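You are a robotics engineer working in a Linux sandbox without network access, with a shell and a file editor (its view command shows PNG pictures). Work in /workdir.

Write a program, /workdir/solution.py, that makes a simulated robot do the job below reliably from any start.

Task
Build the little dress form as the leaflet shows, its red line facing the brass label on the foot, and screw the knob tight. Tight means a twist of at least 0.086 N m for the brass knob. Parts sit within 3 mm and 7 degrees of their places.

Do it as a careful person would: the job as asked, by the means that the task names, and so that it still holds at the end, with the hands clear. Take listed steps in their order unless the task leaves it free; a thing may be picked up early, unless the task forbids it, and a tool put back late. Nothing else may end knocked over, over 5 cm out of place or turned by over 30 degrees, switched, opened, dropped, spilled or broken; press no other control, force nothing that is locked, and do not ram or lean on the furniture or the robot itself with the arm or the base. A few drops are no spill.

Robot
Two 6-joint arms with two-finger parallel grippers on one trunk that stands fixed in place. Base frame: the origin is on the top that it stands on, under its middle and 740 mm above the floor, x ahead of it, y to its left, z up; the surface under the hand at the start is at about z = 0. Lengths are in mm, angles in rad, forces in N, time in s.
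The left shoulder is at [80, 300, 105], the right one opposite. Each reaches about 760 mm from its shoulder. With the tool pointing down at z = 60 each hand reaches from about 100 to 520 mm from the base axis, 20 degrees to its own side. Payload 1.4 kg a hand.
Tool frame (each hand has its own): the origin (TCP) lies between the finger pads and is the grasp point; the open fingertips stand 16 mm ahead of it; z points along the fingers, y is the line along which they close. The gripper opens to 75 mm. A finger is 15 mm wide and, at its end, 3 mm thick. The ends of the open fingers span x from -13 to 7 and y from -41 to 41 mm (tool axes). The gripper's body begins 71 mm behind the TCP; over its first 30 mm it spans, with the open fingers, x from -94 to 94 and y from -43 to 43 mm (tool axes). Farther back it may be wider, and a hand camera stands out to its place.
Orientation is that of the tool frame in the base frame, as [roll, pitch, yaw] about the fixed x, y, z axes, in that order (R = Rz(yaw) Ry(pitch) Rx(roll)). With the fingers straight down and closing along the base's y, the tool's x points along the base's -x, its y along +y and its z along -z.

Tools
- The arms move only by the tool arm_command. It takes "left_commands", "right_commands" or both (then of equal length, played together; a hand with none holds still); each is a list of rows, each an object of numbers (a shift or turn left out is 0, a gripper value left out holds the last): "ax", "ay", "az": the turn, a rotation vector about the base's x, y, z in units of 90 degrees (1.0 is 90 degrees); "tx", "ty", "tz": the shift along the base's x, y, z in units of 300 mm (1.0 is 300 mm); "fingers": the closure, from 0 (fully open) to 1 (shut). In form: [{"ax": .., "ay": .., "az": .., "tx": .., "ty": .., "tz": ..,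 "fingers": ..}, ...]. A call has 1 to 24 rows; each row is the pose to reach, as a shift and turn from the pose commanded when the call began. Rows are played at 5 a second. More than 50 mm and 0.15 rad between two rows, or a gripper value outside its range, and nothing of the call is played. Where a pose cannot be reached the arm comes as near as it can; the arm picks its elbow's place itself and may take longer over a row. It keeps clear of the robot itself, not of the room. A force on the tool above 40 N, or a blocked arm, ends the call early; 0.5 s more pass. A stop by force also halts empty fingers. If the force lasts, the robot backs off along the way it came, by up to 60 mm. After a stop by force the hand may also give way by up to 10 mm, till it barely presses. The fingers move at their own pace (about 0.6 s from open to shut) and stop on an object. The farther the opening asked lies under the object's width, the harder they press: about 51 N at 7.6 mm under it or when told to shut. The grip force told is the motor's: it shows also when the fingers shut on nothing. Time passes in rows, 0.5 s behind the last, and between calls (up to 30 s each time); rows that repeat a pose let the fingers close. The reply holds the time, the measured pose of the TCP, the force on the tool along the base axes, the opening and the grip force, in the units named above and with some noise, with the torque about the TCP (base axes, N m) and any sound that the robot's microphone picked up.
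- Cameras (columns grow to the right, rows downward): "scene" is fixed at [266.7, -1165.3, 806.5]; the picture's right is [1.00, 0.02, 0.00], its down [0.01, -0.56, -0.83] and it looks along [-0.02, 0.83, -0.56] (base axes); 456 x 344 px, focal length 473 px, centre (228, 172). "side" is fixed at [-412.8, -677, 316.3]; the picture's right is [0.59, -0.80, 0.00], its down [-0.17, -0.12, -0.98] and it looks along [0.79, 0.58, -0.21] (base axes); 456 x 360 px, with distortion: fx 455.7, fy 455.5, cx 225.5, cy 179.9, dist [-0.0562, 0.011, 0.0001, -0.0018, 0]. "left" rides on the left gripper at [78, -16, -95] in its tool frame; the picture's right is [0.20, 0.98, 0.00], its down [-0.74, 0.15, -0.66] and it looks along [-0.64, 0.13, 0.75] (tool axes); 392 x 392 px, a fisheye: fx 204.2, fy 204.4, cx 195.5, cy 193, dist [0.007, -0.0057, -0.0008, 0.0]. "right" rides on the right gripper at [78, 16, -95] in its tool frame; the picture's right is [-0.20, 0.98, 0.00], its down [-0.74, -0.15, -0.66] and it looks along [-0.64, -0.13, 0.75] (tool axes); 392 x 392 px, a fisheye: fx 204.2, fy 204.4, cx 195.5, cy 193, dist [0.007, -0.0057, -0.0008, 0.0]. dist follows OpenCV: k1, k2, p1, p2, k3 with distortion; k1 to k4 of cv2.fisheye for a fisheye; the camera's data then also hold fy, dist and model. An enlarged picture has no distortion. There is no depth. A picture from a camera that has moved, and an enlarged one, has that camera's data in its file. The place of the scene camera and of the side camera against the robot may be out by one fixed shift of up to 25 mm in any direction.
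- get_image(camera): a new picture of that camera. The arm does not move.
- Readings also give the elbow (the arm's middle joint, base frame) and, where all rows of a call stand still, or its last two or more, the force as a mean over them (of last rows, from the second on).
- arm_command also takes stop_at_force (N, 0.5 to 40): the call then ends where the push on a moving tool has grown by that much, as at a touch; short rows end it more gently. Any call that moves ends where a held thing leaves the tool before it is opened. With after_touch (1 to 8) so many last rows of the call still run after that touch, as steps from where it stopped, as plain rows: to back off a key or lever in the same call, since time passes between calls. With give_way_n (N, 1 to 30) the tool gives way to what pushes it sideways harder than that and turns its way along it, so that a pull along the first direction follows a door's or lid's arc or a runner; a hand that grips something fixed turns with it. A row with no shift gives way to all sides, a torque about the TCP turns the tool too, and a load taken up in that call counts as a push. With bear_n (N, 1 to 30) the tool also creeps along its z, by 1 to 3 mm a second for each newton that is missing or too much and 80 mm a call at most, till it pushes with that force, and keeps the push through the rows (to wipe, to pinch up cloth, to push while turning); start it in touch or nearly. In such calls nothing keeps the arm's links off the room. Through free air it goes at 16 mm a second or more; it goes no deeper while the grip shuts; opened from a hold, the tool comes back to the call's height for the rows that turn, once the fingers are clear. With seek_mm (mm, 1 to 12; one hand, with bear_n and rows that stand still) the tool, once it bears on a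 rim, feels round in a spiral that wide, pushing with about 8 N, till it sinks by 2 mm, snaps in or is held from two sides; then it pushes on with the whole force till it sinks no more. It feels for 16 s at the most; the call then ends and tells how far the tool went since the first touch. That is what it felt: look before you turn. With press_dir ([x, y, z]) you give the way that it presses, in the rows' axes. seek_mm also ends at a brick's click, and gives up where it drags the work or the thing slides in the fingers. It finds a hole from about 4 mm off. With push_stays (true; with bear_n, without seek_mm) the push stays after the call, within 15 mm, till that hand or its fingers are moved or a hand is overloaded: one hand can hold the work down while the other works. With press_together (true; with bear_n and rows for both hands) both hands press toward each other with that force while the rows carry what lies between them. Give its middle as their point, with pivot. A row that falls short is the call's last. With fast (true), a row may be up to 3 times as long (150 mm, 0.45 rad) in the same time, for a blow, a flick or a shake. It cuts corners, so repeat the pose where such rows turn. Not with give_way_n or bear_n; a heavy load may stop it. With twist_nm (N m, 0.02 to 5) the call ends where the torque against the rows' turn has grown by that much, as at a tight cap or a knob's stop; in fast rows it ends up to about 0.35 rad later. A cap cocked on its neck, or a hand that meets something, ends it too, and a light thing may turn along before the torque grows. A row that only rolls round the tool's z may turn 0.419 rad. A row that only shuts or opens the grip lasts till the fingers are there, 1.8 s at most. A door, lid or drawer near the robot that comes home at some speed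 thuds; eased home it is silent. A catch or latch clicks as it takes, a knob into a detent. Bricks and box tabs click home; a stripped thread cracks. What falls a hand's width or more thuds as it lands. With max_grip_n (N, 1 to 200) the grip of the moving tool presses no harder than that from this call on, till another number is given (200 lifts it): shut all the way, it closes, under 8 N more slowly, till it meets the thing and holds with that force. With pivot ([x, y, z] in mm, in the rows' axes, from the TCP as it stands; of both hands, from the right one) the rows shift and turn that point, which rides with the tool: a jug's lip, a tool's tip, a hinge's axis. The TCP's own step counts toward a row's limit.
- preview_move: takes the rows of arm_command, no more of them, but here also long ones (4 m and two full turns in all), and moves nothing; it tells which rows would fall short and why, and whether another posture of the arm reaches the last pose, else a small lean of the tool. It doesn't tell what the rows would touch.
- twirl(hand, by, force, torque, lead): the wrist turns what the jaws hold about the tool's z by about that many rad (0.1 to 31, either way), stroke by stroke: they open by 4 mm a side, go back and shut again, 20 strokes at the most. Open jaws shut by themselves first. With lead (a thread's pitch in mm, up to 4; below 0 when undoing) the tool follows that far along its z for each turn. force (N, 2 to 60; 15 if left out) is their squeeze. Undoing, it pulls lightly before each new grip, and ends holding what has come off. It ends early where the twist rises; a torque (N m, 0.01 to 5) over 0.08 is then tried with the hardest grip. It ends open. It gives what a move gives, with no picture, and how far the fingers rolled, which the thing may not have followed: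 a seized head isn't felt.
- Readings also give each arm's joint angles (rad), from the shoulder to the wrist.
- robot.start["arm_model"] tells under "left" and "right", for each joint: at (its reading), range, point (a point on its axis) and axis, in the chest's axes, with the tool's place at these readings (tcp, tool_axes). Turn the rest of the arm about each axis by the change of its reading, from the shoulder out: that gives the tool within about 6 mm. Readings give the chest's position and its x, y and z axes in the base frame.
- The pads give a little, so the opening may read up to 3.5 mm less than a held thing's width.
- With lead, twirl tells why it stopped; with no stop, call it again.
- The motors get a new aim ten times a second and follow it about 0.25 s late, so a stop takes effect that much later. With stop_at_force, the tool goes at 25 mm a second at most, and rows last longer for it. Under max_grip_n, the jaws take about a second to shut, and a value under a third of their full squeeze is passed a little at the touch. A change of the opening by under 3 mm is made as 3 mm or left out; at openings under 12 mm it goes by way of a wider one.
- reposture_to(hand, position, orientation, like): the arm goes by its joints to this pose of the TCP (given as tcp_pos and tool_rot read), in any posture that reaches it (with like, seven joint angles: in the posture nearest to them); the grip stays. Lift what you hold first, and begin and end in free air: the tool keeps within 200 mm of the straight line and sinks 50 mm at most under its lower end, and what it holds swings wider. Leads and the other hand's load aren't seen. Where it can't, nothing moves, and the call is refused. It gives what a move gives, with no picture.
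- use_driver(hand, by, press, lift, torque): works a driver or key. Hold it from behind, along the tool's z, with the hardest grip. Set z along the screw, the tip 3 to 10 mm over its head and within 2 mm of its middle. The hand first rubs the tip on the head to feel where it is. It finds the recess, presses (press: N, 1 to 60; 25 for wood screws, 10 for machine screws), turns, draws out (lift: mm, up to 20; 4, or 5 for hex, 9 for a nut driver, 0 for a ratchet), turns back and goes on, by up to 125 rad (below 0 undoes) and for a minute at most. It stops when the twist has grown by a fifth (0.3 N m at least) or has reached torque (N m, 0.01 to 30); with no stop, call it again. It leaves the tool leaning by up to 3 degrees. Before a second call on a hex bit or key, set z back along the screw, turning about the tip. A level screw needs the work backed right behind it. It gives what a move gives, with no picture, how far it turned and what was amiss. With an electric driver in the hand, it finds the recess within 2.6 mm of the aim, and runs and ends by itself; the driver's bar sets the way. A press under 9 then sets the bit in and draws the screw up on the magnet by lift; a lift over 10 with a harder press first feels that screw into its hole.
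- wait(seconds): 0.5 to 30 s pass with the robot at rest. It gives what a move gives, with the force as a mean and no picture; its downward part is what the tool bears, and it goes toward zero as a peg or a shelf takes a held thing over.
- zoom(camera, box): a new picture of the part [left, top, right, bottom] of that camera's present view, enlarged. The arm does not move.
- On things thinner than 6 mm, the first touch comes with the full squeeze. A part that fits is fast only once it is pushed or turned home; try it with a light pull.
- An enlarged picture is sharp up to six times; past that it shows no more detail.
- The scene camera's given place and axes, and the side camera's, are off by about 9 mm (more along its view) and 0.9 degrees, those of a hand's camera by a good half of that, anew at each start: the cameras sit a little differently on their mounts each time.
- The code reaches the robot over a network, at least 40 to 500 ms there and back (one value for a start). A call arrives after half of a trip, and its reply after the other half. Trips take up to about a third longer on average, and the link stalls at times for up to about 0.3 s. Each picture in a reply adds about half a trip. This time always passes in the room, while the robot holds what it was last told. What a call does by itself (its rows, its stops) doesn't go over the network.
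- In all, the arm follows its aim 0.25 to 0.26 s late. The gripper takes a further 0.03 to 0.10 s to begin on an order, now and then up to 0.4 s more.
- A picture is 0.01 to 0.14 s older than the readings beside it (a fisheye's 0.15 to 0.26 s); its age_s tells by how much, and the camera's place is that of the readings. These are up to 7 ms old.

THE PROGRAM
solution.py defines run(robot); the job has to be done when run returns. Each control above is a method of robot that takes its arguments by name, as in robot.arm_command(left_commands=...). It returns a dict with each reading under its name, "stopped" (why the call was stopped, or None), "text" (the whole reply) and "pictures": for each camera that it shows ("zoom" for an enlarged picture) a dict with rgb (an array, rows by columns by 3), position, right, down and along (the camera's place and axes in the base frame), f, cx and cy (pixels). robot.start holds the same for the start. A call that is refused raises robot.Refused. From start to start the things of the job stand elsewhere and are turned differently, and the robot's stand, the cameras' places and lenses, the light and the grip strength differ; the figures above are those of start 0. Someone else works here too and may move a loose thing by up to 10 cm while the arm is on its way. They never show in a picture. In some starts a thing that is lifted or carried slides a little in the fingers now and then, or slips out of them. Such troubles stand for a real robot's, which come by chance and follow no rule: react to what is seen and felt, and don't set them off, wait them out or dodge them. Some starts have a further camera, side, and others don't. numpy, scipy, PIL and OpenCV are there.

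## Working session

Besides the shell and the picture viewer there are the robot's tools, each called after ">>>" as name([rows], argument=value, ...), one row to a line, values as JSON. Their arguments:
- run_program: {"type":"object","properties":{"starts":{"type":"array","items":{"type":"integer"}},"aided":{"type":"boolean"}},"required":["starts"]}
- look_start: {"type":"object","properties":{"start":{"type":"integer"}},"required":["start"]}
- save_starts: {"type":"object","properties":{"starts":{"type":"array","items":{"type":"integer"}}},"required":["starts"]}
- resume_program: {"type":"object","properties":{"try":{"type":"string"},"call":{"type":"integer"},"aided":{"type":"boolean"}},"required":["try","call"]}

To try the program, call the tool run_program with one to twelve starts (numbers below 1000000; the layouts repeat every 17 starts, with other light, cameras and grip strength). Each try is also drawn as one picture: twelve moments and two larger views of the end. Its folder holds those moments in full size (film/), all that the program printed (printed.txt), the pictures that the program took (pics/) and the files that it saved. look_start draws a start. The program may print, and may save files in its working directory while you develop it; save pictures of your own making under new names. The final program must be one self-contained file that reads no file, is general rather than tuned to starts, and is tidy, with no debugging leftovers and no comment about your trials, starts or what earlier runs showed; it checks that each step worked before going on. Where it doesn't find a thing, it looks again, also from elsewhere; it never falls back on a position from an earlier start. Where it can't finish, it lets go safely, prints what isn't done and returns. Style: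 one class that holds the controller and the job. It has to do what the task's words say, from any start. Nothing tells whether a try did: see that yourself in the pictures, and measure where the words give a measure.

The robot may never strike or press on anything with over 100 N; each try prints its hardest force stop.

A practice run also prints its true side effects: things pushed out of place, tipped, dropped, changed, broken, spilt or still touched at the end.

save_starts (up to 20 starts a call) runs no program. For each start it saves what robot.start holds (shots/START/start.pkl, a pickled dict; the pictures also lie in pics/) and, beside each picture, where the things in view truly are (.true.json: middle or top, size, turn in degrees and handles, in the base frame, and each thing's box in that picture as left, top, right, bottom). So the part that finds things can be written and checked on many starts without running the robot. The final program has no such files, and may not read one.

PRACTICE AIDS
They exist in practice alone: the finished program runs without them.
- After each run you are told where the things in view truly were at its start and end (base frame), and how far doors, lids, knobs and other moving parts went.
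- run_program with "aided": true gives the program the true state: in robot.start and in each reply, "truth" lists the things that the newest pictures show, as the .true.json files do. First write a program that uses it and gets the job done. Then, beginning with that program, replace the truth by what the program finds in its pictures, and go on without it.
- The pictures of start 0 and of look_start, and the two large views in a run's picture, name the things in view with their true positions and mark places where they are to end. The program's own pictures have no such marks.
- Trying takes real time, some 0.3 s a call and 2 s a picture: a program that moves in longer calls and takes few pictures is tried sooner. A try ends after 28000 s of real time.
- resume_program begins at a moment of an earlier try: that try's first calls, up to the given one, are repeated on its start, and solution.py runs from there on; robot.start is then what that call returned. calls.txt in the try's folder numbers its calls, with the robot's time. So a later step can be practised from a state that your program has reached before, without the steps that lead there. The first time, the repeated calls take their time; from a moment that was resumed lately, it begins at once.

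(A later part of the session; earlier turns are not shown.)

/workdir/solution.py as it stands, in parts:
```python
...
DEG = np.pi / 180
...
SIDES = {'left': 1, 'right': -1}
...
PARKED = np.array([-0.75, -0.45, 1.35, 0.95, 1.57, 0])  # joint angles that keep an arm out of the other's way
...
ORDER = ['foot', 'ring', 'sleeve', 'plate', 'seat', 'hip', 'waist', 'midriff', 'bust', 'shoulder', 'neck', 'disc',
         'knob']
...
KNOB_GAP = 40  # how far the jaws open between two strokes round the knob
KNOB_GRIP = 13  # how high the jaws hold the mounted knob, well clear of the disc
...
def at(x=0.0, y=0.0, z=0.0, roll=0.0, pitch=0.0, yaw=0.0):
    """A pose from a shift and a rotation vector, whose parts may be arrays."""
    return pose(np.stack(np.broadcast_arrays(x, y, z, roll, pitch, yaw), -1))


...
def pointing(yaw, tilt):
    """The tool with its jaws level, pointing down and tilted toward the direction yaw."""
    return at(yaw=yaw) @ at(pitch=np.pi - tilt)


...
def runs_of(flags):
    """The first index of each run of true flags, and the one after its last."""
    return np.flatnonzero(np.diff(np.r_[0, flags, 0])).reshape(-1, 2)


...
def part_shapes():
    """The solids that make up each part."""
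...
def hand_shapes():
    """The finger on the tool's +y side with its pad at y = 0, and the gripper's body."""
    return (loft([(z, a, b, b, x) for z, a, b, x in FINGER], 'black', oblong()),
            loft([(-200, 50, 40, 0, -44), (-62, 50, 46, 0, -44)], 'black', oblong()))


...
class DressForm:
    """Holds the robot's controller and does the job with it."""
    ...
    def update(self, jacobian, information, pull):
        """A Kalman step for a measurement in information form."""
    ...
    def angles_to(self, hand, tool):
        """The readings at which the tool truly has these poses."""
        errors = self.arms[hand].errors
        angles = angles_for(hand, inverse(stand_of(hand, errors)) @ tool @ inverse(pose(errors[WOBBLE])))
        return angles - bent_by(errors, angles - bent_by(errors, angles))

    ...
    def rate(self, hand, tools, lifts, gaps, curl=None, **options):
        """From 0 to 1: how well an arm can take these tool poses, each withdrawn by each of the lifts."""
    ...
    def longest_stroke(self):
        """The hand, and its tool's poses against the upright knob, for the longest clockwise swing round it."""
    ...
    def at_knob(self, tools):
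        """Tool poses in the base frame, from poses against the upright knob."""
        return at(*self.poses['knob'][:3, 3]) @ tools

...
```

>>> run_program(starts=[89,90,91,93,94,95,97,98,99,100,101,102], aided=true)

```text
start 89: the program ran to its end; ended at 1959 s after 1286 calls; force stops 0; side effects: none; picture: runs/066_start89/film.png
truly, at the start (base frame, mm): iron foot middle [407.0, 90.0, 42.0], turned 19.0 degrees; felt ring middle [147.0, 117.0, 9.0], turned -154.0 degrees; turned sleeve middle [151.0, 285.0, 18.0], turned 150.0 degrees; oval plate middle [277.0, -310.0, 11.0], turned -59.0 degrees; seat section middle [306.0, 466.0, 18.0], turned -7.0 degrees; hip section middle [422.0, -250.0, 19.0], turned 178.0 degrees; waist section middle [314.0, 335.0, 18.0], turned 41.0 degrees; midriff section middle [267.0, -198.0, 18.0], turned 110.0 degrees; bust section middle [255.0, 191.0, 20.0], turned -88.0 degrees; shoulder section middle [281.0, -68.0, 36.0], turned -16.0 degrees; neck section middle [236.0, 18.0, 9.0], turned 104.0 degrees; brass knob middle [181.0, -111.0, 11.0], turned -153.0 degrees; leaflet middle [613.0, 392.0, 133.0], turned -88.0 degrees; figure card middle [625.0, -128.0, 120.0], turned -90.0 degrees
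truly, at the end (base frame, mm): iron foot middle [407.0, 90.0, 42.0], turned 19.0 degrees; felt ring middle [407.0, 90.0, 29.0], turned 164.0 degrees; turned sleeve middle [407.0, 90.0, 56.0], turned -162.0 degrees; oval plate middle [408.0, 90.0, 85.0], turned 22.0 degrees; seat section middle [407.0, 92.0, 104.0], turned 21.0 degrees; hip section middle [406.0, 92.0, 131.0], turned 19.0 degrees; waist section middle [407.0, 91.0, 158.0], turned 21.0 degrees; midriff section middle [407.0, 89.0, 184.0], turned 19.0 degrees; bust section middle [408.0, 88.0, 212.0], turned 19.0 degrees; shoulder section middle [409.0, 88.0, 258.0], turned 19.0 degrees; neck section middle [408.0, 90.0, 262.0], turned 137.0 degrees; neck disc middle [407.0, 90.0, 276.0], turned 70.0 degrees; brass knob middle [408.0, 90.0, 295.0], turned -140.0 degrees

start 90: the program ran to its end; ended at 2116 s after 1471 calls; force stops 0; side effects: none; picture: runs/066_start90/film.png
truly, at the start (base frame, mm): iron foot middle [440.0, -38.0, 42.0], turned -46.0 degrees; felt ring middle [194.0, -282.0, 9.0], turned -102.0 degrees; turned sleeve middle [135.0, 182.0, 18.0], turned -23.0 degrees; oval plate middle [159.0, -116.0, 11.0], turned -134.0 degrees; seat section middle [299.0, 393.0, 18.0], turned 83.0 degrees; hip section middle [601.0, -390.0, 19.0], turned -168.0 degrees; waist section middle [445.0, 163.0, 18.0], turned -65.0 degrees; midriff section middle [429.0, -223.0, 18.0], turned 180.0 degrees; bust section middle [330.0, 254.0, 20.0], turned -43.0 degrees; shoulder section middle [244.0, 116.0, 36.0], turned -145.0 degrees; neck section middle [279.0, -73.0, 9.0], turned -85.0 degrees; neck disc middle [332.0, 134.0, 5.0], turned 148.0 degrees;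 brass knob middle [481.0, -310.0, 11.0], turned 143.0 degrees; leaflet middle [649.0, 311.0, 133.0], turned -91.0 degrees; figure card middle [654.0, -206.0, 120.0], turned -91.0 degrees
truly, at the end (base frame, mm): iron foot middle [440.0, -38.0, 42.0], turned -46.0 degrees; felt ring middle [441.0, -38.0, 29.0], turned 26.0 degrees; turned sleeve middle [440.0, -37.0, 56.0], turned -43.0 degrees; oval plate middle [440.0, -38.0, 85.0], turned -45.0 degrees; seat section middle [441.0, -37.0, 104.0], turned -45.0 degrees; hip section middle [441.0, -37.0, 131.0], turned -47.0 degrees; waist section middle [441.0, -38.0, 158.0], turned -46.0 degrees; midriff section middle [440.0, -39.0, 184.0], turned -46.0 degrees; bust section middle [438.0, -40.0, 212.0], turned -46.0 degrees; shoulder section middle [439.0, -39.0, 258.0], turned -45.0 degrees; neck section middle [440.0, -37.0, 262.0], turned -98.0 degrees; neck disc middle [441.0, -38.0, 276.0], turned -166.0 degrees; brass knob middle [441.0, -37.0, 295.0], turned -168.0 degrees

start 91: the program ran to its end; ended at 2680 s after 1584 calls; force stops 0; side effects: none; picture: runs/066_start91/film.png
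truly, at the start (base frame, mm): iron foot middle [185.0, 157.0, 42.0], turned -109.0 degrees; felt ring middle [450.0, -308.0, 9.0], turned 133.0 degrees; turned sleeve middle [338.0, 217.0, 18.0], turned -93.0 degrees; oval plate middle [404.0, 91.0, 11.0], turned 40.0 degrees; seat section middle [486.0, 369.0, 18.0], turned 82.0 degrees; hip section middle [411.0, -23.0, 19.0], turned 135.0 degrees; waist section middle [564.0, 42.0, 18.0], turned 160.0 degrees; midriff section middle [333.0, -195.0, 18.0], turned 159.0 degrees; bust section middle [415.0, 519.0, 20.0], turned -153.0 degrees; shoulder section middle [166.0, -152.0, 36.0], turned -78.0 degrees; neck section middle [314.0, 66.0, 9.0], turned -23.0 degrees; neck disc middle [206.0, 315.0, 5.0], turned 23.0 degrees; brass knob middle [385.0, 236.0, 11.0], turned 5.0 degrees; leaflet middle [661.0, 441.0, 133.0], turned -90.0 degrees; figure card middle [668.0, -138.0, 120.0], turned -93.0 degrees
truly, at the end (base frame, mm): iron foot middle [185.0, 157.0, 42.0], turned -109.0 degrees; felt ring middle [186.0, 158.0, 29.0], turned -156.0 degrees; turned sleeve middle [186.0, 157.0, 56.0], turned -131.0 degrees; oval plate middle [185.0, 158.0, 85.0], turned 71.0 degrees; seat section middle [188.0, 157.0, 104.0], turned -109.0 degrees; hip section middle [188.0, 157.0, 131.0], turned -108.0 degrees; waist section middle [187.0, 157.0, 158.0], turned -108.0 degrees; midriff section middle [185.0, 158.0, 184.0], turned -108.0 degrees; bust section middle [183.0, 158.0, 212.0], turned -108.0 degrees; shoulder section middle [358.0, -18.0, 19.0], turned -176.0 degrees; neck section middle [357.0, -13.0, 19.0], turned 13.0 degrees; neck disc middle [357.0, 1.0, 16.0], turned 2.0 degrees; brass knob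 middle [355.0, 25.0, 11.0], turned -172.0 degrees
NOT DONE the knob cannot be put on the stack

start 93: the program ran to its end; ended at 1888 s after 1346 calls; force stops 0; side effects: none; picture: runs/066_start93/film.png
truly, at the start (base frame, mm): iron foot middle [401.0, 4.0, 42.0], turned -15.0 degrees; felt ring middle [181.0, 41.0, 9.0], turned 29.0 degrees; turned sleeve middle [143.0, 381.0, 18.0], turned 102.0 degrees; oval plate middle [293.0, -266.0, 11.0], turned 88.0 degrees; seat section middle [447.0, 481.0, 18.0], turned -51.0 degrees; hip section middle [445.0, -144.0, 19.0], turned -36.0 degrees; waist section middle [472.0, 236.0, 18.0], turned -173.0 degrees; midriff section middle [205.0, -212.0, 18.0], turned -100.0 degrees; bust section middle [575.0, 90.0, 20.0], turned -172.0 degrees; shoulder section middle [236.0, 183.0, 36.0], turned -178.0 degrees; neck section middle [342.0, 401.0, 9.0], turned -161.0 degrees; neck disc middle [252.0, 468.0, 5.0], turned -81.0 degrees; brass knob middle [317.0, 193.0, 11.0], turned 154.0 degrees; leaflet middle [644.0, 445.0, 133.0], turned -92.0 degrees; figure card middle [662.0, -143.0, 120.0], turned -93.0 degrees
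truly, at the end (base frame, mm): iron foot middle [401.0, 4.0, 42.0], turned -15.0 degrees; felt ring middle [401.0, 4.0, 29.0], turned 9.0 degrees; turned sleeve middle [401.0, 3.0, 56.0], turned 179.0 degrees; oval plate middle [402.0, 4.0, 85.0], turned -15.0 degrees; seat section middle [402.0, 6.0, 104.0], turned -15.0 degrees; hip section middle [402.0, 6.0, 131.0], turned -17.0 degrees; waist section middle [401.0, 6.0, 158.0], turned -17.0 degrees; midriff section middle [400.0, 4.0, 184.0], turned -17.0 degrees; bust section middle [400.0, 2.0, 212.0], turned -17.0 degrees; shoulder section middle [401.0, 3.0, 258.0], turned -16.0 degrees; neck section middle [402.0, 5.0, 262.0], turned 140.0 degrees; neck disc middle [401.0, 5.0, 276.0], turned -125.0 degrees; brass knob middle [401.0, 5.0, 295.0], turned 130.0 degrees

start 94: the program ran to its end; ended at 1820 s after 1327 calls; force stops 0; side effects: none; picture: runs/066_start94/film.png
truly, at the start (base frame, mm): iron foot middle [318.0, -103.0, 42.0], turned 5.0 degrees; felt ring middle [149.0, -372.0, 9.0], turned -1.0 degrees; turned sleeve middle [430.0, -61.0, 18.0], turned 61.0 degrees; oval plate middle [453.0, -164.0, 11.0], turned -78.0 degrees; seat section middle [344.0, 318.0, 18.0], turned 79.0 degrees; hip section middle [502.0, -285.0, 19.0], turned 102.0 degrees; waist section middle [342.0, 209.0, 18.0], turned 164.0 degrees; midriff section middle [420.0, -469.0, 18.0], turned 27.0 degrees; bust section middle [119.0, 146.0, 20.0], turned 149.0 degrees; shoulder section middle [379.0, -303.0, 36.0], turned -97.0 degrees; neck section middle [161.0, -55.0, 9.0], turned 106.0 degrees; neck disc middle [330.0, 34.0, 5.0], turned 172.0 degrees; brass knob middle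 [393.0, 107.0, 11.0], turned -86.0 degrees; leaflet middle [653.0, 226.0, 133.0], turned -90.0 degrees; figure card middle [658.0, -186.0, 120.0], turned -86.0 degrees
truly, at the end (base frame, mm): iron foot middle [318.0, -103.0, 42.0], turned 5.0 degrees; felt ring middle [319.0, -103.0, 29.0], turned 103.0 degrees; turned sleeve middle [318.0, -103.0, 56.0], turned 44.0 degrees; oval plate middle [319.0, -103.0, 85.0], turned -176.0 degrees; seat section middle [318.0, -101.0, 104.0], turned 5.0 degrees; hip section middle [318.0, -101.0, 131.0], turned 3.0 degrees; waist section middle [318.0, -102.0, 158.0], turned 4.0 degrees; midriff section middle [318.0, -103.0, 184.0], turned 3.0 degrees; bust section middle [318.0, -105.0, 212.0], turned 4.0 degrees; shoulder section middle [318.0, -104.0, 258.0], turned 6.0 degrees; neck section middle [318.0, -102.0, 262.0], turned 55.0 degrees; neck disc middle [317.0, -103.0, 276.0], turned -177.0 degrees; brass knob middle [318.0, -102.0, 295.0], turned 115.0 degrees

start 95: the program ran to its end; ended at 2739 s after 1738 calls; force stops 0; side effects: none; picture: runs/066_start95/film.png
truly, at the start (base frame, mm): iron foot middle [134.0, 128.0, 42.0], turned -157.0 degrees; felt ring middle [330.0, -180.0, 9.0], turned -92.0 degrees; turned sleeve middle [267.0, 74.0, 18.0], turned -105.0 degrees; oval plate middle [372.0, -41.0, 11.0], turned -35.0 degrees; seat section middle [244.0, 582.0, 18.0], turned -34.0 degrees; hip section middle [438.0, -158.0, 19.0], turned -77.0 degrees; waist section middle [273.0, 269.0, 18.0], turned -77.0 degrees; midriff section middle [342.0, 110.0, 18.0], turned 116.0 degrees; bust section middle [421.0, 450.0, 20.0], turned 180.0 degrees; shoulder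 section middle [182.0, -29.0, 36.0], turned -55.0 degrees; neck section middle [424.0, 114.0, 9.0], turned -75.0 degrees; neck disc middle [160.0, 255.0, 5.0], turned -74.0 degrees; brass knob middle [482.0, 83.0, 11.0], turned -145.0 degrees; leaflet middle [609.0, 470.0, 133.0], turned -90.0 degrees; figure card middle [620.0, -58.0, 120.0], turned -90.0 degrees
truly, at the end (base frame, mm): iron foot middle [134.0, 128.0, 42.0], turned -158.0 degrees; felt ring middle [134.0, 127.0, 29.0], turned -38.0 degrees; turned sleeve middle [134.0, 128.0, 56.0], turned -97.0 degrees; oval plate middle [134.0, 127.0, 85.0], turned 21.0 degrees; seat section middle [135.0, 125.0, 104.0], turned -158.0 degrees; hip section middle [135.0, 125.0, 131.0], turned -160.0 degrees; waist section middle [135.0, 127.0, 158.0], turned -159.0 degrees; midriff section middle [134.0, 128.0, 184.0], turned -158.0 degrees; bust section middle [134.0, 130.0, 212.0], turned -157.0 degrees; shoulder section middle [135.0, 129.0, 258.0], turned -158.0 degrees; neck section middle [136.0, 128.0, 262.0], turned -34.0 degrees; neck disc middle [136.0, 127.0, 276.0], turned -92.0 degrees; brass knob middle [135.0, 128.0, 295.0], turned -98.0 degrees

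start 97: the program ran to its end; ended at 2420 s after 1383 calls; force stops 0; side effects: none; picture: runs/066_start97/film.png
truly, at the start (base frame, mm): iron foot middle [184.0, -38.0, 42.0], turned 40.0 degrees; felt ring middle [399.0, -31.0, 9.0], turned 1.0 degrees; turned sleeve middle [241.0, 135.0, 18.0], turned 38.0 degrees; oval plate middle [31.0, -118.0, 11.0], turned 101.0 degrees; seat section middle [241.0, 423.0, 18.0], turned -95.0 degrees; hip section middle [177.0, -370.0, 19.0], turned 145.0 degrees; waist section middle [340.0, 207.0, 18.0], turned -132.0 degrees; midriff section middle [362.0, -274.0, 18.0], turned 52.0 degrees; bust section middle [335.0, 328.0, 20.0], turned -118.0 degrees; shoulder section middle [204.0, -184.0, 36.0], turned 9.0 degrees; neck section middle [105.0, 144.0, 9.0], turned -83.0 degrees; neck disc middle [334.0, 96.0, 5.0], turned 69.0 degrees; brass knob middle [386.0, -115.0, 11.0], turned 68.0 degrees; leaflet middle [559.0, 320.0, 133.0], turned -90.0 degrees; figure card middle [567.0, -195.0, 120.0], turned -92.0 degrees
truly, at the end (base frame, mm): iron foot middle [184.0, -38.0, 42.0], turned 40.0 degrees; felt ring middle [184.0, -38.0, 29.0], turned -15.0 degrees; turned sleeve middle [185.0, -38.0, 56.0], turned 33.0 degrees; oval plate middle [184.0, -38.0, 85.0], turned -140.0 degrees; seat section middle [183.0, -36.0, 104.0], turned 41.0 degrees; hip section middle [183.0, -36.0, 131.0], turned 39.0 degrees; waist section middle [183.0, -37.0, 158.0], turned 39.0 degrees; midriff section middle [184.0, -38.0, 184.0], turned 39.0 degrees; bust section middle [186.0, -39.0, 212.0], turned 39.0 degrees; shoulder section middle [185.0, -39.0, 258.0], turned 39.0 degrees; neck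 section middle [184.0, -38.0, 262.0], turned -178.0 degrees; neck disc middle [183.0, -37.0, 276.0], turned 94.0 degrees; brass knob middle [184.0, -37.0, 295.0], turned 111.0 degrees

start 98: the program ran to its end; ended at 2379 s after 1441 calls; force stops 0; side effects: none; picture: runs/066_start98/film.png
truly, at the start (base frame, mm): iron foot middle [298.0, 233.0, 42.0], turned -90.0 degrees; felt ring middle [233.0, 15.0, 9.0], turned -71.0 degrees; turned sleeve middle [459.0, 181.0, 18.0], turned 88.0 degrees; oval plate middle [402.0, 84.0, 11.0], turned 103.0 degrees; seat section middle [361.0, 446.0, 18.0], turned -113.0 degrees; hip section middle [132.0, 43.0, 19.0], turned 32.0 degrees; waist section middle [483.0, 303.0, 18.0], turned 51.0 degrees; midriff section middle [260.0, -226.0, 18.0], turned -131.0 degrees; bust section middle [482.0, 444.0, 20.0], turned -92.0 degrees; shoulder section middle [487.0, -88.0, 36.0], turned 2.0 degrees; neck section middle [309.0, 338.0, 9.0], turned 100.0 degrees; neck disc middle [198.0, 313.0, 5.0], turned 162.0 degrees; brass knob middle [510.0, 85.0, 11.0], turned 115.0 degrees; leaflet middle [659.0, 420.0, 133.0], turned -90.0 degrees; figure card middle [668.0, -142.0, 120.0], turned -93.0 degrees
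truly, at the end (base frame, mm): iron foot middle [298.0, 233.0, 42.0], turned -90.0 degrees; felt ring middle [298.0, 233.0, 29.0], turned -27.0 degrees; turned sleeve middle [298.0, 233.0, 56.0], turned 85.0 degrees; oval plate middle [298.0, 233.0, 85.0], turned 85.0 degrees; seat section middle [299.0, 232.0, 104.0], turned -95.0 degrees; hip section middle [299.0, 233.0, 131.0], turned -95.0 degrees; waist section middle [298.0, 233.0, 158.0], turned -97.0 degrees; midriff section middle [296.0, 233.0, 184.0], turned -99.0 degrees; bust section middle [294.0, 234.0, 212.0], turned -101.0 degrees; shoulder section middle [295.0, 234.0, 258.0], turned -102.0 degrees; neck section middle [297.0, 234.0, 262.0], turned 124.0 degrees; neck disc middle [297.0, 233.0, 276.0], turned 144.0 degrees; brass knob middle [297.0, 234.0, 300.0], turned 60.0 degrees
NOT DONE the knob does not get tight

start 99: the program ran to its end; ended at 1941 s after 1305 calls; force stops 0; side effects: none; picture: runs/066_start99/film.png
truly, at the start (base frame, mm): iron foot middle [392.0, 109.0, 42.0], turned 81.0 degrees; felt ring middle [175.0, 79.0, 9.0], turned -136.0 degrees; turned sleeve middle [479.0, -9.0, 18.0], turned -49.0 degrees; oval plate middle [259.0, -217.0, 11.0], turned -134.0 degrees; seat section middle [387.0, 436.0, 18.0], turned 118.0 degrees; hip section middle [403.0, -275.0, 19.0], turned -78.0 degrees; waist section middle [204.0, 191.0, 18.0], turned 70.0 degrees; midriff section middle [464.0, -88.0, 18.0], turned 176.0 degrees; bust section middle [268.0, 364.0, 20.0], turned -109.0 degrees; shoulder section middle [294.0, -47.0, 36.0], turned -25.0 degrees; neck section middle [424.0, 230.0, 9.0], turned 68.0 degrees; neck disc middle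 [410.0, 319.0, 5.0], turned -122.0 degrees; brass knob middle [523.0, 221.0, 11.0], turned -39.0 degrees; leaflet middle [571.0, 523.0, 133.0], turned -89.0 degrees; figure card middle [634.0, -91.0, 120.0], turned -91.0 degrees
truly, at the end (base frame, mm): iron foot middle [392.0, 109.0, 42.0], turned 81.0 degrees; felt ring middle [392.0, 110.0, 29.0], turned -165.0 degrees; turned sleeve middle [392.0, 109.0, 56.0], turned -45.0 degrees; oval plate middle [392.0, 109.0, 85.0], turned -94.0 degrees; seat section middle [389.0, 109.0, 104.0], turned 86.0 degrees; hip section middle [389.0, 109.0, 131.0], turned 83.0 degrees; waist section middle [391.0, 109.0, 158.0], turned 84.0 degrees; midriff section middle [393.0, 109.0, 184.0], turned 82.0 degrees; bust section middle [395.0, 109.0, 212.0], turned 82.0 degrees; shoulder section middle [394.0, 109.0, 258.0], turned 80.0 degrees; neck section middle [391.0, 109.0, 262.0], turned 47.0 degrees; neck disc middle [392.0, 108.0, 276.0], turned -128.0 degrees; brass knob middle [392.0, 109.0, 295.0], turned -132.0 degrees

start 100: the program ran to its end; ended at 2258 s after 1533 calls; force stops 0; side effects: none; picture: runs/066_start100/film.png
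truly, at the start (base frame, mm): iron foot middle [274.0, 119.0, 42.0], turned -2.0 degrees; felt ring middle [117.0, 68.0, 9.0], turned 39.0 degrees; turned sleeve middle [452.0, 278.0, 18.0], turned 31.0 degrees; oval plate middle [446.0, -287.0, 11.0], turned -118.0 degrees; seat section middle [336.0, 309.0, 18.0], turned -57.0 degrees; hip section middle [301.0, -14.0, 19.0], turned -163.0 degrees; waist section middle [424.0, -26.0, 18.0], turned -179.0 degrees; midriff section middle [229.0, -156.0, 18.0], turned 15.0 degrees; bust section middle [408.0, 437.0, 20.0], turned -94.0 degrees; shoulder section middle [217.0, -359.0, 36.0], turned 6.0 degrees; neck section middle [205.0, 13.0, 9.0], turned 135.0 degrees; neck disc middle [439.0, 129.0, 5.0], turned -165.0 degrees; brass knob middle [329.0, -89.0, 11.0], turned -165.0 degrees; leaflet middle [605.0, 363.0, 133.0], turned -90.0 degrees; figure card middle [611.0, -60.0, 120.0], turned -86.0 degrees
truly, at the end (base frame, mm): iron foot middle [274.0, 118.0, 42.0], turned -2.0 degrees; felt ring middle [274.0, 118.0, 29.0], turned 45.0 degrees; turned sleeve middle [274.0, 118.0, 56.0], turned -3.0 degrees; oval plate middle [274.0, 119.0, 85.0], turned 177.0 degrees; seat section middle [274.0, 120.0, 104.0], turned -4.0 degrees; hip section middle [274.0, 120.0, 131.0], turned -6.0 degrees; waist section middle [274.0, 119.0, 158.0], turned -4.0 degrees; midriff section middle [274.0, 117.0, 184.0], turned -4.0 degrees; bust section middle [274.0, 115.0, 212.0], turned -3.0 degrees; shoulder section middle [274.0, 116.0, 258.0], turned -2.0 degrees; neck section middle [274.0, 118.0, 262.0], turned 168.0 degrees; neck disc middle [274.0, 117.0, 276.0], turned -61.0 degrees; brass knob middle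 [274.0, 118.0, 295.0], turned -132.0 degrees

start 101: the program ran to its end; ended at 2008 s after 1385 calls; force stops 0; side effects: none; picture: runs/066_start101/film.png
truly, at the start (base frame, mm): iron foot middle [377.0, 244.0, 42.0], turned 0.0 degrees; felt ring middle [473.0, -82.0, 9.0], turned -11.0 degrees; turned sleeve middle [431.0, 485.0, 18.0], turned 114.0 degrees; oval plate middle [416.0, -207.0, 11.0], turned -91.0 degrees; seat section middle [218.0, 269.0, 18.0], turned 9.0 degrees; hip section middle [342.0, 98.0, 19.0], turned -167.0 degrees; waist section middle [455.0, 38.0, 18.0], turned 56.0 degrees; midriff section middle [163.0, -89.0, 18.0], turned -19.0 degrees; bust section middle [502.0, 241.0, 20.0], turned 127.0 degrees; shoulder section middle [209.0, 123.0, 36.0], turned -169.0 degrees; neck section middle [532.0, 121.0, 9.0], turned 60.0 degrees; neck disc middle [324.0, 365.0, 5.0], turned -75.0 degrees; brass knob middle [386.0, -70.0, 11.0], turned -138.0 degrees; leaflet middle [663.0, 401.0, 133.0], turned -89.0 degrees; figure card middle [650.0, -97.0, 120.0], turned -97.0 degrees
truly, at the end (base frame, mm): iron foot middle [377.0, 244.0, 42.0], turned 0.0 degrees; felt ring middle [377.0, 244.0, 29.0], turned 37.0 degrees; turned sleeve middle [377.0, 244.0, 56.0], turned 78.0 degrees; oval plate middle [377.0, 244.0, 85.0], turned 4.0 degrees; seat section middle [377.0, 245.0, 104.0], turned 4.0 degrees; hip section middle [377.0, 245.0, 131.0], turned 2.0 degrees; waist section middle [377.0, 245.0, 158.0], turned 3.0 degrees; midriff section middle [377.0, 243.0, 184.0], turned 1.0 degrees; bust section middle [377.0, 241.0, 212.0], turned 1.0 degrees; shoulder section middle [377.0,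 242.0, 258.0], turned -1.0 degrees; neck section middle [377.0, 244.0, 262.0], turned 64.0 degrees; neck disc middle [377.0, 244.0, 276.0], turned -47.0 degrees; brass knob middle [377.0, 244.0, 295.0], turned -142.0 degrees

start 102: the program ran to its end; ended at 1883 s after 1250 calls; force stops 0; side effects: none; picture: runs/066_start102/film.png
truly, at the start (base frame, mm): iron foot middle [349.0, -125.0, 42.0], turned 43.0 degrees; felt ring middle [518.0, -171.0, 9.0], turned -58.0 degrees; turned sleeve middle [225.0, -64.0, 18.0], turned 122.0 degrees; oval plate middle [243.0, 67.0, 11.0], turned -122.0 degrees; seat section middle [385.0, 365.0, 18.0], turned 20.0 degrees; hip section middle [407.0, -287.0, 19.0], turned 139.0 degrees; waist section middle [551.0, -76.0, 18.0], turned 98.0 degrees; midriff section middle [185.0, -246.0, 18.0], turned 168.0 degrees; bust section middle [465.0, 114.0, 20.0], turned -89.0 degrees; shoulder section middle [197.0, -402.0, 36.0], turned -118.0 degrees; neck section middle [334.0, 228.0, 9.0], turned 90.0 degrees; neck disc middle [510.0, 232.0, 5.0], turned 18.0 degrees; brass knob middle [377.0, -394.0, 11.0], turned -67.0 degrees; leaflet middle [655.0, 259.0, 133.0], turned -91.0 degrees; figure card middle [667.0, -283.0, 120.0], turned -93.0 degrees
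truly, at the end (base frame, mm): iron foot middle [349.0, -125.0, 42.0], turned 42.0 degrees; felt ring middle [350.0, -125.0, 29.0], turned -47.0 degrees; turned sleeve middle [350.0, -125.0, 56.0], turned 97.0 degrees; oval plate middle [349.0, -124.0, 85.0], turned -139.0 degrees; seat section middle [347.0, -123.0, 104.0], turned 41.0 degrees; hip section middle [347.0, -123.0, 131.0], turned 39.0 degrees; waist section middle [348.0, -123.0, 158.0], turned 40.0 degrees; midriff section middle [349.0, -125.0, 184.0], turned 42.0 degrees; bust section middle [350.0, -127.0, 212.0], turned 43.0 degrees; shoulder section middle [349.0, -126.0, 258.0], turned 43.0 degrees; neck section middle [347.0, -125.0, 262.0], turned 52.0 degrees; neck disc middle [347.0, -124.0, 276.0], turned 81.0 degrees; brass knob middle [347.0, -124.0, 295.0], turned -164.0 degrees
```

```bash
cd /workdir; for s in 89 90 91 93 94 95 97 98 99 100 101 102; do d=runs/066_start$s; echo "$s: $(grep -o '[a-z_]* FAILED\|STOPPED\|OUT OF\|LEANT\|SOUND\|lose [a-z]*' $d/log.txt | sort | uniq -c | tr -s ' \n' ' ') || $(grep stroke $d/log.txt | tail -2 | sed 's/ F \[.*//; s/.*stroke//' | tr '\n' '|')"; done; n=$(./lg 66 91 | grep -n 'plan knob' | head -1 | cut -d: -f1); ./lg 66 91 | tail -n +$n | head -90
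```

```text
89:  1 STOPPED  ||  3 5 4 5 2 5 5 2 6| 2 4 4 4 11 13 19 22|
90:  1 LEANT 1 OUT OF 3 STOPPED 4 lower FAILED 3 move FAILED 1 route FAILED  ||  2 5 6 5 1 5 4 8 4| 6 7 4 9 6 15 19 25 28|
91:  2 STOPPED 6 align FAILED 10 confirm FAILED 17 lose knob 1 lose sleeve 2 move FAILED 17 pick FAILED 2 route FAILED 1 take_view FAILED  || 
93:  1 STOPPED 1 lose knob 1 move FAILED 1 still_held FAILED  ||  5 2 2 3 8 5 4 5 7| 7 4 5 8 16 16 24 26|
94:  11 LEANT 13 OUT OF 3 STOPPED 1 lose sleeve 1 lower FAILED 19 move FAILED 6 pick FAILED 4 route FAILED  ||  2 1 3 4 2 3 6 5 6| 6 5 8 10 16 18 23 33|
95:  76 OUT OF 1 STOPPED 1 lose waist 2 lower FAILED 78 move FAILED 2 route FAILED 10 take_view FAILED  ||  4 5 1 3 6 4 4 0 3| 5 6 3 15 18 21 25|
97:  1 STOPPED  ||  3 4 4 4 5 3 6 6 3| 4 4 9 7 13 19 24|
98:  1 SOUND 4 STOPPED 12 grip_knob FAILED 1 lose waist 1 move FAILED 12 screw FAILED 1 still_held FAILED  ||  3 5 3 6 3 5 5 6 7| 5 5 4 2 2 5 5 0 3|
99:  1 STOPPED  ||  3 4 2 5 4 3 3 3 6| 2 7 9 8 18 23 28|
100:  2 OUT OF 6 STOPPED 2 lose shoulder 3 lower FAILED 3 move FAILED 1 still_held FAILED  ||  3 6 7 7 4 7 5 6 6| 5 2 7 8 15 12 23 30|
101:  1 OUT OF 1 STOPPED 1 move FAILED  ||  5 3 3 4 7 4 15 15| 10 15 17 26 30|
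102:  1 STOPPED  ||  3 7 4 6 2 3 4 4 5| 4 1 5 10 10 13 19 24|
  1205 plan knob #740 [394.76 233.42  10.68] left tilt 51 w 22 score 0.36 table [ 336.3  -100.91]
  1205 pick knob #740
  1231  gap 21.1 27.7
  1233 set_down knob #754
  1247  press (4, 2)  9.3 [ 199.17  220.94 -269.21   65.19  -63.32    1.14] F [0.1, -0.4, 0.8]
  1249  press (4, 2)  0.4 [ 200.25  222.38 -269.55   65.47  -63.55    1.11] F [-0.6, 0.5, 2.2]
  1253 plan knob #765 [ 336.3  -100.91   10.71] right tilt 69 w 22 score 0.92 stack False
  1253 pick knob #765
  1262  arrive left [-3.54 -0.53  6.24]
  1283  gap 20.8 29.7
  1284 put_on knob #781
  1293  arrive right [ 0.11 -1.58 -6.98]
  1299  watch True [ 0.11 -0.39 33.97 -0.43 -0.4   0.63] F [0.0, 1.5, -0.5] 
  1310  press (2, 2)  6.8 [ 0.49  0.3  12.94 -0.22 -0.28  0.03] F [1.0, 1.9, 0.5]
  1317  press (2, 2)  5.8 [ 0.09 -0.43 13.8   0.18 -0.06 -0.21] F [0.8, 1.9, 1.4]
  1317  watch True [-0.22 -1.19 14.05  0.05  0.03  1.19] F [0.8, 1.9, 1.4] 
  1325  press (2, 2)  5.2 [ 0.07  0.29 12.67 -0.15 -0.26  0.21] F [0.6, 2.0, 0.9]
  1325  watch True [-0.61  0.33 12.85 -0.17 -0.11  2.04] F [0.6, 2.0, 0.9] 
  1331  watch True [ 0.34 -1.4  18.29 -0.25  0.1   2.68] F [-0.2, 1.6, 0.6] 
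  1338  press (2, 2)  5.5 [ 0.79  0.31 13.1   0.27 -0.29  0.09] F [0.1, 1.6, 1.2]
  1343  press (2, 2)  4.6 [-0.02  0.41 13.84 -0.02 -0.17 -0.1 ] F [1.2, 1.6, 2.5]
  1343  watch True [-1.   -0.24 14.04  0.37 -0.23 -1.32] F [1.2, 1.6, 2.5] 
  1350  press (2, 2)  5.0 [ 0.07 -0.37 13.79 -0.1  -0.29  0.21] F [0.7, 1.8, 2.0]
  1350  watch True [-0.36 -0.42 14.69 -0.38  0.11  1.23] F [0.7, 1.8, 2.0] 
  1353  press (3, 2)  6.5 [-0.45 -0.46  8.2  -0.45  0.38  1.14] F [1.3, 2.4, -0.4]
  1354  glide True [ 0.1   0.04  7.49 -0.13  0.3   0.05] F [0.4, 0.1, -1.4]
  1356  press (2, 2)  0.1 [ 0.18 -0.18  7.36 -0.07  0.3  -0.07] F [-0.5, 0.2, 0.2]
  1356  watch True [-0.04  0.15  6.78 -0.18  0.16 -0.77] F [-0.5, 0.2, 0.2] 
  1358  press (3, 3)  0.6 [-4.91  0.66  6.4  -0.29  1.73 -1.09] F [0.3, 0.8, 3.6]
  1363  watch False [-4.57  2.2   6.62 -0.78 -0.53  1.06] F [-0.2, -0.7, 1.2] 
  1363  watch False [-4.48  2.13  6.57 -0.69 -0.52  4.16] F [-0.2, -0.7, 1.2] 
  1363  align FAILED knob
  1368 put_aside knob #843
  1372  set_down knob #844
  1384   press (4, 2)  0.3 [ 190.28  224.5  -262.22   66.52  -59.88    1.65] F [-0.2, 1.1, 1.5]
  1389 plan knob #853 [ 334.87 -105.16   10.72] right tilt 69 w 22 score 0.92 stack False
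  1389 pick knob #853
  1394  TRUE knob  [ 334.87 -105.16   10.72] ([341.0, -85.0, 11.0], 172.0, 'tilt', 103)
  1394  lose knob #859
  1394 pick FAILED knob
  1408 plan knob #867 [ 336.42 -102.98   14.6 ] right tilt 96 w 22 score 0.64 stack False
  1408 pick knob #867
  1424  TRUE knob  [ 336.72 -103.85   14.18] ([341.0, -85.0, 11.0], 172.0, 'tilt', 103)
  1424  lose knob #878
  1424  confirm FAILED right knob
  1428 pick FAILED knob
  1438 arrive right [-2.95  3.33  6.55]
  1442 seated False False
  1455 arrive right [-1.1   0.1  -8.16]
  1486 arrive right [-7.05  4.47  5.12]
  1490 seated False False
  1532 arrive right [-2.16  4.05  6.24]
  1557 seated False False
  1592 plan knob #966 [ 340.87 -103.71   10.71] right tilt 78 w 22 score 0.94 stack False
  1592 pick knob #966
  1607  TRUE knob  [ 340.87 -103.7    10.71] ([341.0, -85.0, 11.0], 172.0, 'tilt', 103)
  1607  lose knob #973
  1607 pick FAILED knob
  1630 seated False False
  1678 seated False False
  1688 plan knob #1020 [ 338.46 -103.58   10.34] right tilt 90 w 22 score 0.65 stack False
  1688 pick knob #1020
  1711  gap 20.8 28.4
  1713 put_on knob #1036
  1723  arrive right [  1.03   0.56 -15.5 ]
  1725  arrive right [-0.8  -0.96 -8.15]
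  1729  watch False [ -1.67   1.42   4.65  -6.74 -37.51   6.91] F [0.4, 1.0, -1.4] 
  1729  watch False [ 2.15  0.34 26.61 -1.56 -2.8   1.85] F [0.4, 1.0, -1.4] 
  1729  align FAILED knob
  1735 put_aside knob #1050
  1739  arrive left [-3.64  6.13 -3.17]
  1739  set_down knob #1051
  1752   press (4, 2)  5.7 [ 188.95  223.94 -271.77   35.85  -95.07  -21.22] F [0.9, 0.4, 2.7]
  1757 plan knob #1061 [ 336.28 -103.85   13.52] right tilt 93 w 22 score 0.64 stack False
  1757 pick knob #1061
  1774  gap 20.8 28.9
  1776 put_on knob #1076
  1786  arrive right [  1.92  -0.72 -15.14]
  1788  arrive right [-0.78 -2.66 -8.44]
  1791  watch False [ 3.46  0.02 26.66  0.83  1.09  4.13] F [0.1, -0.1, -1.9] 
  1791  watch False [ 3.35  0.09 27.44  1.15  0.66  6.91] F [0.1, -0.1, -1.9] 
  1791  align FAILED knob
  1797 put_aside knob #1090
  1801  set_down knob #1091
  1814   press (4, 2)  3.9 [ 185.91  224.32 -271.96   38.19  -96.72  -17.03] F [2.0, 1.5, 1.8]
  1818 plan knob #1101 [341.39 -98.77  14.71] right tilt 96 w 22 score 0.64 stack False
  1818 pick knob #1101
  1836  gap 20.8 28.4
  1838 put_on knob #1116
  1846  arrive right [-0.12 -1.37 -9.27]
```

```bash
cd /workdir && n=$(./lg 66 98 | grep -n 'put_on knob' | head -1 | cut -d: -f1); ./lg 66 98 | tail -n +$n | head -100 | cut -c1-110; ./lg 66 98 'SOUND|STOPPED|lose'
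```

```text
  1253 put_on knob #735
  1263  arrive left [ 3.13 -0.75 -7.68]
  1270  arrive right [-11.66   1.67   0.58]
  1270  watch True [-0.05  2.11 30.63 -1.79  0.21  0.52] F [-0.3, 0.6, 0.7] 
  1277  press (2, 2)  4.6 [ 0.17 -0.46 14.24 -0.21  0.12 -0.24] F [0.2, 0.3, 0.2]
  1277  watch True [ 0.01 -0.96 16.    0.07  0.19  0.15] F [0.2, 0.3, 0.2] 
  1286  press (2, 2)  5.1 [-0.33 -0.35 14.04 -0.16  0.05 -0.02] F [0.4, 1.3, 0.8]
  1286  watch True [-0.47 -0.95 15.62  0.05  0.05  0.42] F [0.4, 1.3, 0.8] 
  1295  press (2, 2)  5.0 [ 0.09 -0.1  13.66 -0.3   0.05  0.01] F [0.2, 0.2, 0.4]
  1295  watch True [-0.43 -0.74 14.77 -0.06  0.   -0.06] F [0.2, 0.2, 0.4] 
  1303  watch True [ 0.78 -0.55 20.03  0.42 -0.17  0.23] F [1.0, 0.0, 1.5] 
  1307  press (2, 2)  5.1 [ 0.17 -0.54 14.5  -0.14 -0.09 -0.08] F [0.1, 0.8, 0.9]
  1307  watch True [-0.04 -0.65 15.12 -0.   -0.14  0.45] F [0.1, 0.8, 0.9] 
  1310  press (3, 2)  8.6 [-0.03  0.55  6.54 -0.05 -0.13  0.58] F [0.0, -0.5, 0.8]
  1312  press (3, 3)  1.3 [ 0.45  1.09  5.51  1.34 -0.4   0.49] F [0.0, 0.8, 1.8]
  1313  press (2, 3)  0.3 [ 0.41  0.99  5.27  1.71 -0.47  0.47] F [0.0, 0.8, 2.4]
  1317  seated True [-0.01 -0.42  6.3   0.2  -0.03  0.87]
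  1317 finish #781
  1322  arrive left [ 5.87  3.97 -1.92]
  1345  arrive right [2.72 7.67 1.16]
  1356  inspect twists [-0.2  0.   0.   0.2  0.2  0.5  0.4] [ 0.24 -0.8 ] max 1.2 knob 237 true [-0.03 -1.  ] 
  1365  knob_gap 5.86 [298.9  234.84 287.72] [-22.4  -28.3   44.82]
  1367  screw right #804
  1370   knob_gap 5.65 [297.79 234.91 287.37] [ 1.73  0.76 11.1 ]
  1372   knob_gap 5.60 [297.22 234.96 287.29] [ 1.59  0.45 11.92]
  1375   knob_gap 5.48 [297.63 234.95 287.15] [0.24 0.16 7.81]
  1376   knob_gap 5.33 [297.53 234.78 286.99] [0.07 0.31 6.64]
  1378   knob_gap 5.28 [297.36 234.91 286.87] [ 0.72 -1.15  4.9 ]
  1380   knob_gap 5.22 [297.35 234.5  286.83] [ 0.82 -0.42  7.41]
  1382   knob_gap 5.17 [297.25 234.85 286.72] [ 0.44 -1.34  2.29]
  1384   knob_gap 5.08 [297.45 234.52 286.62] [ 0.83 -0.58  8.13]
  1386   knob_gap 4.98 [297.24 234.16 286.52] [ 0.85 -0.46  8.4 ]
  1388   knob_gap 4.91 [297.14 234.14 286.43] [ 0.74 -0.55  8.44]
  1390   grip_knob FAILED right
  1390  screw FAILED right
  1421  arrive right [-5.99  9.25 -8.24]
  1437  arrive right [ 2.62 -4.52 -7.67]
  1438  inspect twists [0.1 0.5 0.6 0.7 0.7 0.9 1.1] [ 0.3  -0.77] max 1.3 knob 237 true [-0.03 -1.  ] max 1.4
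  1447  arrive right [-8.66  5.45  0.71]
  1447  knob_gap 5.69 [299.12 234.1  287.58] [-23.53 -26.41  42.97]
  1450  screw right #854
  1453   knob_gap 5.65 [298.01 234.47 287.44] [ 2.02 -2.91 11.74]
  1455   knob_gap 5.53 [297.84 234.02 287.38] [-5.32  0.22 11.89]
  1457   knob_gap 5.51 [297.66 234.57 287.31] [-1.26 -1.1   7.42]
  1459   knob_gap 5.40 [297.79 234.45 287.24] [-0.49 -0.27  7.24]
  1461   knob_gap 5.38 [297.73 234.35 287.21] [ 0.23 -0.06  9.11]
  1463   knob_gap 5.32 [297.6  234.56 287.1 ] [ 0.49 -0.52  7.12]
  1465   knob_gap 5.25 [297.48 234.54 287.  ] [ 0.29 -0.71  7.16]
  1466   knob_gap 5.17 [297.32 234.76 286.87] [ 1.04 -1.33  6.75]
  1468   knob_gap 5.09 [297.57 234.2  286.82] [-1.73  0.93  6.72]
  1470   knob_gap 5.03 [297.36 234.16 286.74] [ 0.1  -0.45  6.78]
  1472   grip_knob FAILED right
  1472  screw FAILED right
  1499  arrive right [-0.97  5.97 -8.57]
  1503  arrive right [-2.43  6.89 -4.36]
  1510  arrive right [-7.3   5.4   3.61]
  1514  inspect twists [-0.1  0.2  0.2  0.3  0.5  0.4  0.4] [ 0.67 -0.67] max 1.3 knob 237 true [-0.03 -1.  ] 
  1523  arrive right [-9.12  5.11  4.95]
  1523  knob_gap 5.66 [298.3  234.28 287.4 ] [-24.71 -26.44  47.38]
  1525  screw right #901
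  1529   knob_gap 5.61 [298.15 234.37 287.29] [-0.01 -2.43 12.81]
  1531   knob_gap 5.50 [297.33 234.33 287.19] [ 0.27 -1.18 10.38]
  1534   gap 21.1 27.0
  1550   knob_gap 5.70 [296.87 234.93 287.43] [ 1.27 -0.94 10.39]
  1553   stroke 2 2 4 4 6 6 6 2 9 F [-0.4, -3.5, -1.9]
  1556   knob_gap 5.54 [296.94 235.08 287.27] [-1.73 -4.83 13.91]
  1558   knob_gap 5.39 [296.35 234.88 287.14] [-0.95 -3.61 11.06]
  1560   knob_gap 5.30 [296.79 234.84 287.04] [-1.96 -0.75  8.28]
  1562   knob_gap 5.24 [296.45 234.89 286.96] [-1.97 -0.73  7.38]
  1564   knob_gap 5.17 [296.31 235.04 286.85] [ 0.2  -1.88  5.08]
  1566   knob_gap 5.05 [296.71 234.6  286.76] [ 0.13 -1.4   5.95]
  1568   knob_gap 5.01 [297.01 234.87 286.7 ] [ 0.14 -1.46  6.37]
  1569   knob_gap 4.95 [296.72 234.63 286.66] [ 0.36 -1.18  6.83]
  1571   knob_gap 4.89 [296.64 234.84 286.56] [ 0.48 -1.21  5.33]
  1573   knob_gap 4.74 [296.78 234.1  286.48] [ 0.61 -0.52  5.77]
  1575   grip_knob FAILED right
  1575  screw FAILED right
  1600  arrive right [-1.22  9.58 -4.91]
  1609  arrive right [-7.82  6.    6.77]
  1610  arrive right [ 5.14 -5.64 -8.38]
  1612  arrive right [-5.73  3.83  5.34]
  1613  inspect twists [-4.  -4.3 -4.5 -5.4 -7.1 -8.5 -9.7] [-0.17 -1.1 ] max 1.3 knob 158 true [-0.69 -1.02] 
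  1622  arrive right [-9.1   4.66  3.45]
  1622  knob_gap 5.44 [297.79 235.06 287.1 ] [-24.73 -26.52  46.15]
  1624  screw right #964
  1628   knob_gap 5.41 [297.33 235.06 287.02] [ 0.79 -2.62 11.06]
  1630   knob_gap 5.33 [296.84 234.75 286.95] [-0.6  -2.92 10.66]
  1632   knob_gap 5.23 [296.95 234.89 286.85] [ 0.74 -1.6   7.77]
  1634   knob_gap 5.12 [296.85 234.85 286.73] [ 1.15 -1.25  6.93]
  1635   knob_gap 5.00 [296.58 234.63 286.62] [ 1.38 -0.93  5.96]
  1637   knob_gap 4.96 [296.62 234.83 286.53] [ 1.47 -1.05  5.58]
  1639   knob_gap 4.84 [296.63 234.37 286.44] [-4.54  1.59  4.67]
  1641   knob_gap 4.74 [296.86 234.27 286.35] [-1.35  0.31  4.92]
  1643   knob_gap 4.70 [297.24 234.05 286.32] [-1.05  0.18  4.96]
  1645   knob_gap 4.64 [296.7  234.03 286.28] [-0.34  0.05  5.36]
  1647   grip_knob FAILED right
  1647  screw FAILED right
  1668  arrive left [-5.22 -0.53  5.24]
  1676  arrive right [-1.02  2.7  -8.68]
  1686  arrive right [-4.3   2.63  5.64]
   106  STOPPED stopped in row 7 (left hand): the held thing left the tool; the commanded pose is now the measured one
   110  STOPPED stopped in row 2 (left hand): the held thing left the tool; the commanded pose is now the measured one
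   118  STOPPED stopped in row 4 (left hand): the held thing left the tool; the commanded pose is now the measured one
   617  STOPPED stopped in row 7 (left hand): the held thing left the tool; the commanded pose is now the measured one
   617  SOUND heard: thud
   622  lose waist #367
```

```bash
cd /workdir && cat st.py | head -30; cat > t42.py <<'E'
import sys,pickle,zlib,numpy as np
exec(open('solution.py').read().split('import time')[0])
np.set_printoptions(precision=3,suppress=True,linewidth=160)
def load(run,start,call):
    s=DressForm.__new__(DressForm);s.shapes=part_shapes();s.finger,s.palm=hand_shapes()
    c,d=pickle.loads(zlib.decompress(open('runs/%03d_start%d/state%d.pkl'%(run,start,call),'rb').read()));s.__dict__.update(d)
    s.reading={'left_finger_gap':40,'right_finger_gap':40};return s
if __name__=='__main__':
    for c in (804,854,901,964):
        s=load(66,98,c);print(s.arms['right'].lag, s.arms['right'].errors[:15])
    for h in SIDES: s.arms[h].angles=PARKED
    for hand in SIDES:
        for tilt in (80,70,90,60):
            tools = at(z=KNOB_GRIP) @ pointing(np.arange(180, -180, -5) * DEG, tilt * DEG) @ at(z=-9)
            r=s.rate(hand, s.at_knob(tools), [-5, 5], KNOB_GAP, near=ORDER[-4:-1], moved='knob')
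            for a,b in runs_of(r>.5):
                A=s.angles_to(hand,s.at_knob(tools[a:b]));print(hand,tilt,a,b,b-a,'elbow',A[::3,2])
    hand,tools=s.longest_stroke();print(s.angles_to(hand,s.at_knob(tools))[::3])
E
python t42.py
```

```text
import zlib
exec(open('t15.py').read().replace("if __name__=='__main__'","if 0"))
def load(run,k,call,cls=None):
    st=pickle.load(open(f'shots/{k%17}/start.pkl','rb'))
    s=(cls or Dry)(Record(start=st));c,d=pickle.loads(zlib.decompress(open('runs/%03d_start%d/state%d.pkl'%(run,k,call),'rb').read()));s.__dict__.update(d)
    s.calls=s.pics=s.strokes=s.tw=0;s.log=[];return s
[[-0.01   0.    -0.025 -0.049 -0.006 -0.015]
 [ 0.002  0.018 -0.005 -0.011  0.008  0.014]] [ 0.008 -0.001 -0.006 -0.004  0.018  0.003  0.851  0.834 -0.146  0.003 -0.007  0.     0.     0.     0.   ]
[[-0.019 -0.001 -0.026 -0.05  -0.027 -0.014]
 [ 0.005  0.017  0.005 -0.01  -0.     0.024]] [ 0.008 -0.001 -0.006 -0.003  0.017  0.004  0.901  0.697 -0.09   0.001 -0.005  0.     0.     0.     0.   ]
[[-0.017 -0.002 -0.032 -0.044 -0.025 -0.014]
 [ 0.002  0.016 -0.004 -0.006 -0.004  0.023]] [ 0.008 -0.    -0.005 -0.003  0.017  0.004  0.97   0.686 -0.296  0.002 -0.005  0.     0.     0.     0.   ]
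[[-0.017 -0.003 -0.025 -0.049 -0.028 -0.014]
 [ 0.004  0.015  0.001 -0.011 -0.002  0.024]] [ 0.009  0.    -0.005 -0.003  0.017  0.004  1.097  0.515 -0.464  0.002 -0.006  0.     0.     0.     0.   ]
left 80 30 49 19 elbow [1.867 2.13  2.209 2.226 2.206 2.116 1.813]
left 70 30 48 18 elbow [1.707 1.914 2.009 2.034 2.003 1.897]
left 90 32 47 15 elbow [2.379 2.412 2.415 2.417 2.408]
left 60 31 48 17 elbow [1.62  1.76  1.827 1.833 1.781 1.657]
right 80 14 33 19 elbow [0.924 1.223 1.366 1.406 1.351 1.19  0.847]
right 70 17 29 12 elbow [0.809 1.023 1.076 1.003]
right 90 11 36 25 elbow [0.942 1.276 1.484 1.603 1.638 1.59  1.458 1.233 0.859]
[[ 0.884  0.505  1.276 -0.216  0.527  0.002]
 [ 0.949  0.36   1.484 -0.276  0.853  0.   ]
 [ 1.041  0.27   1.603 -0.304  1.208 -0.   ]
 [ 1.15   0.241  1.638 -0.309  1.578 -0.   ]
 [ 1.258  0.278  1.59  -0.296  1.948  0.001]
 [ 1.347  0.375  1.458 -0.26   2.299  0.002]
 [ 1.408  0.528  1.233 -0.183  2.622  0.006]]
```

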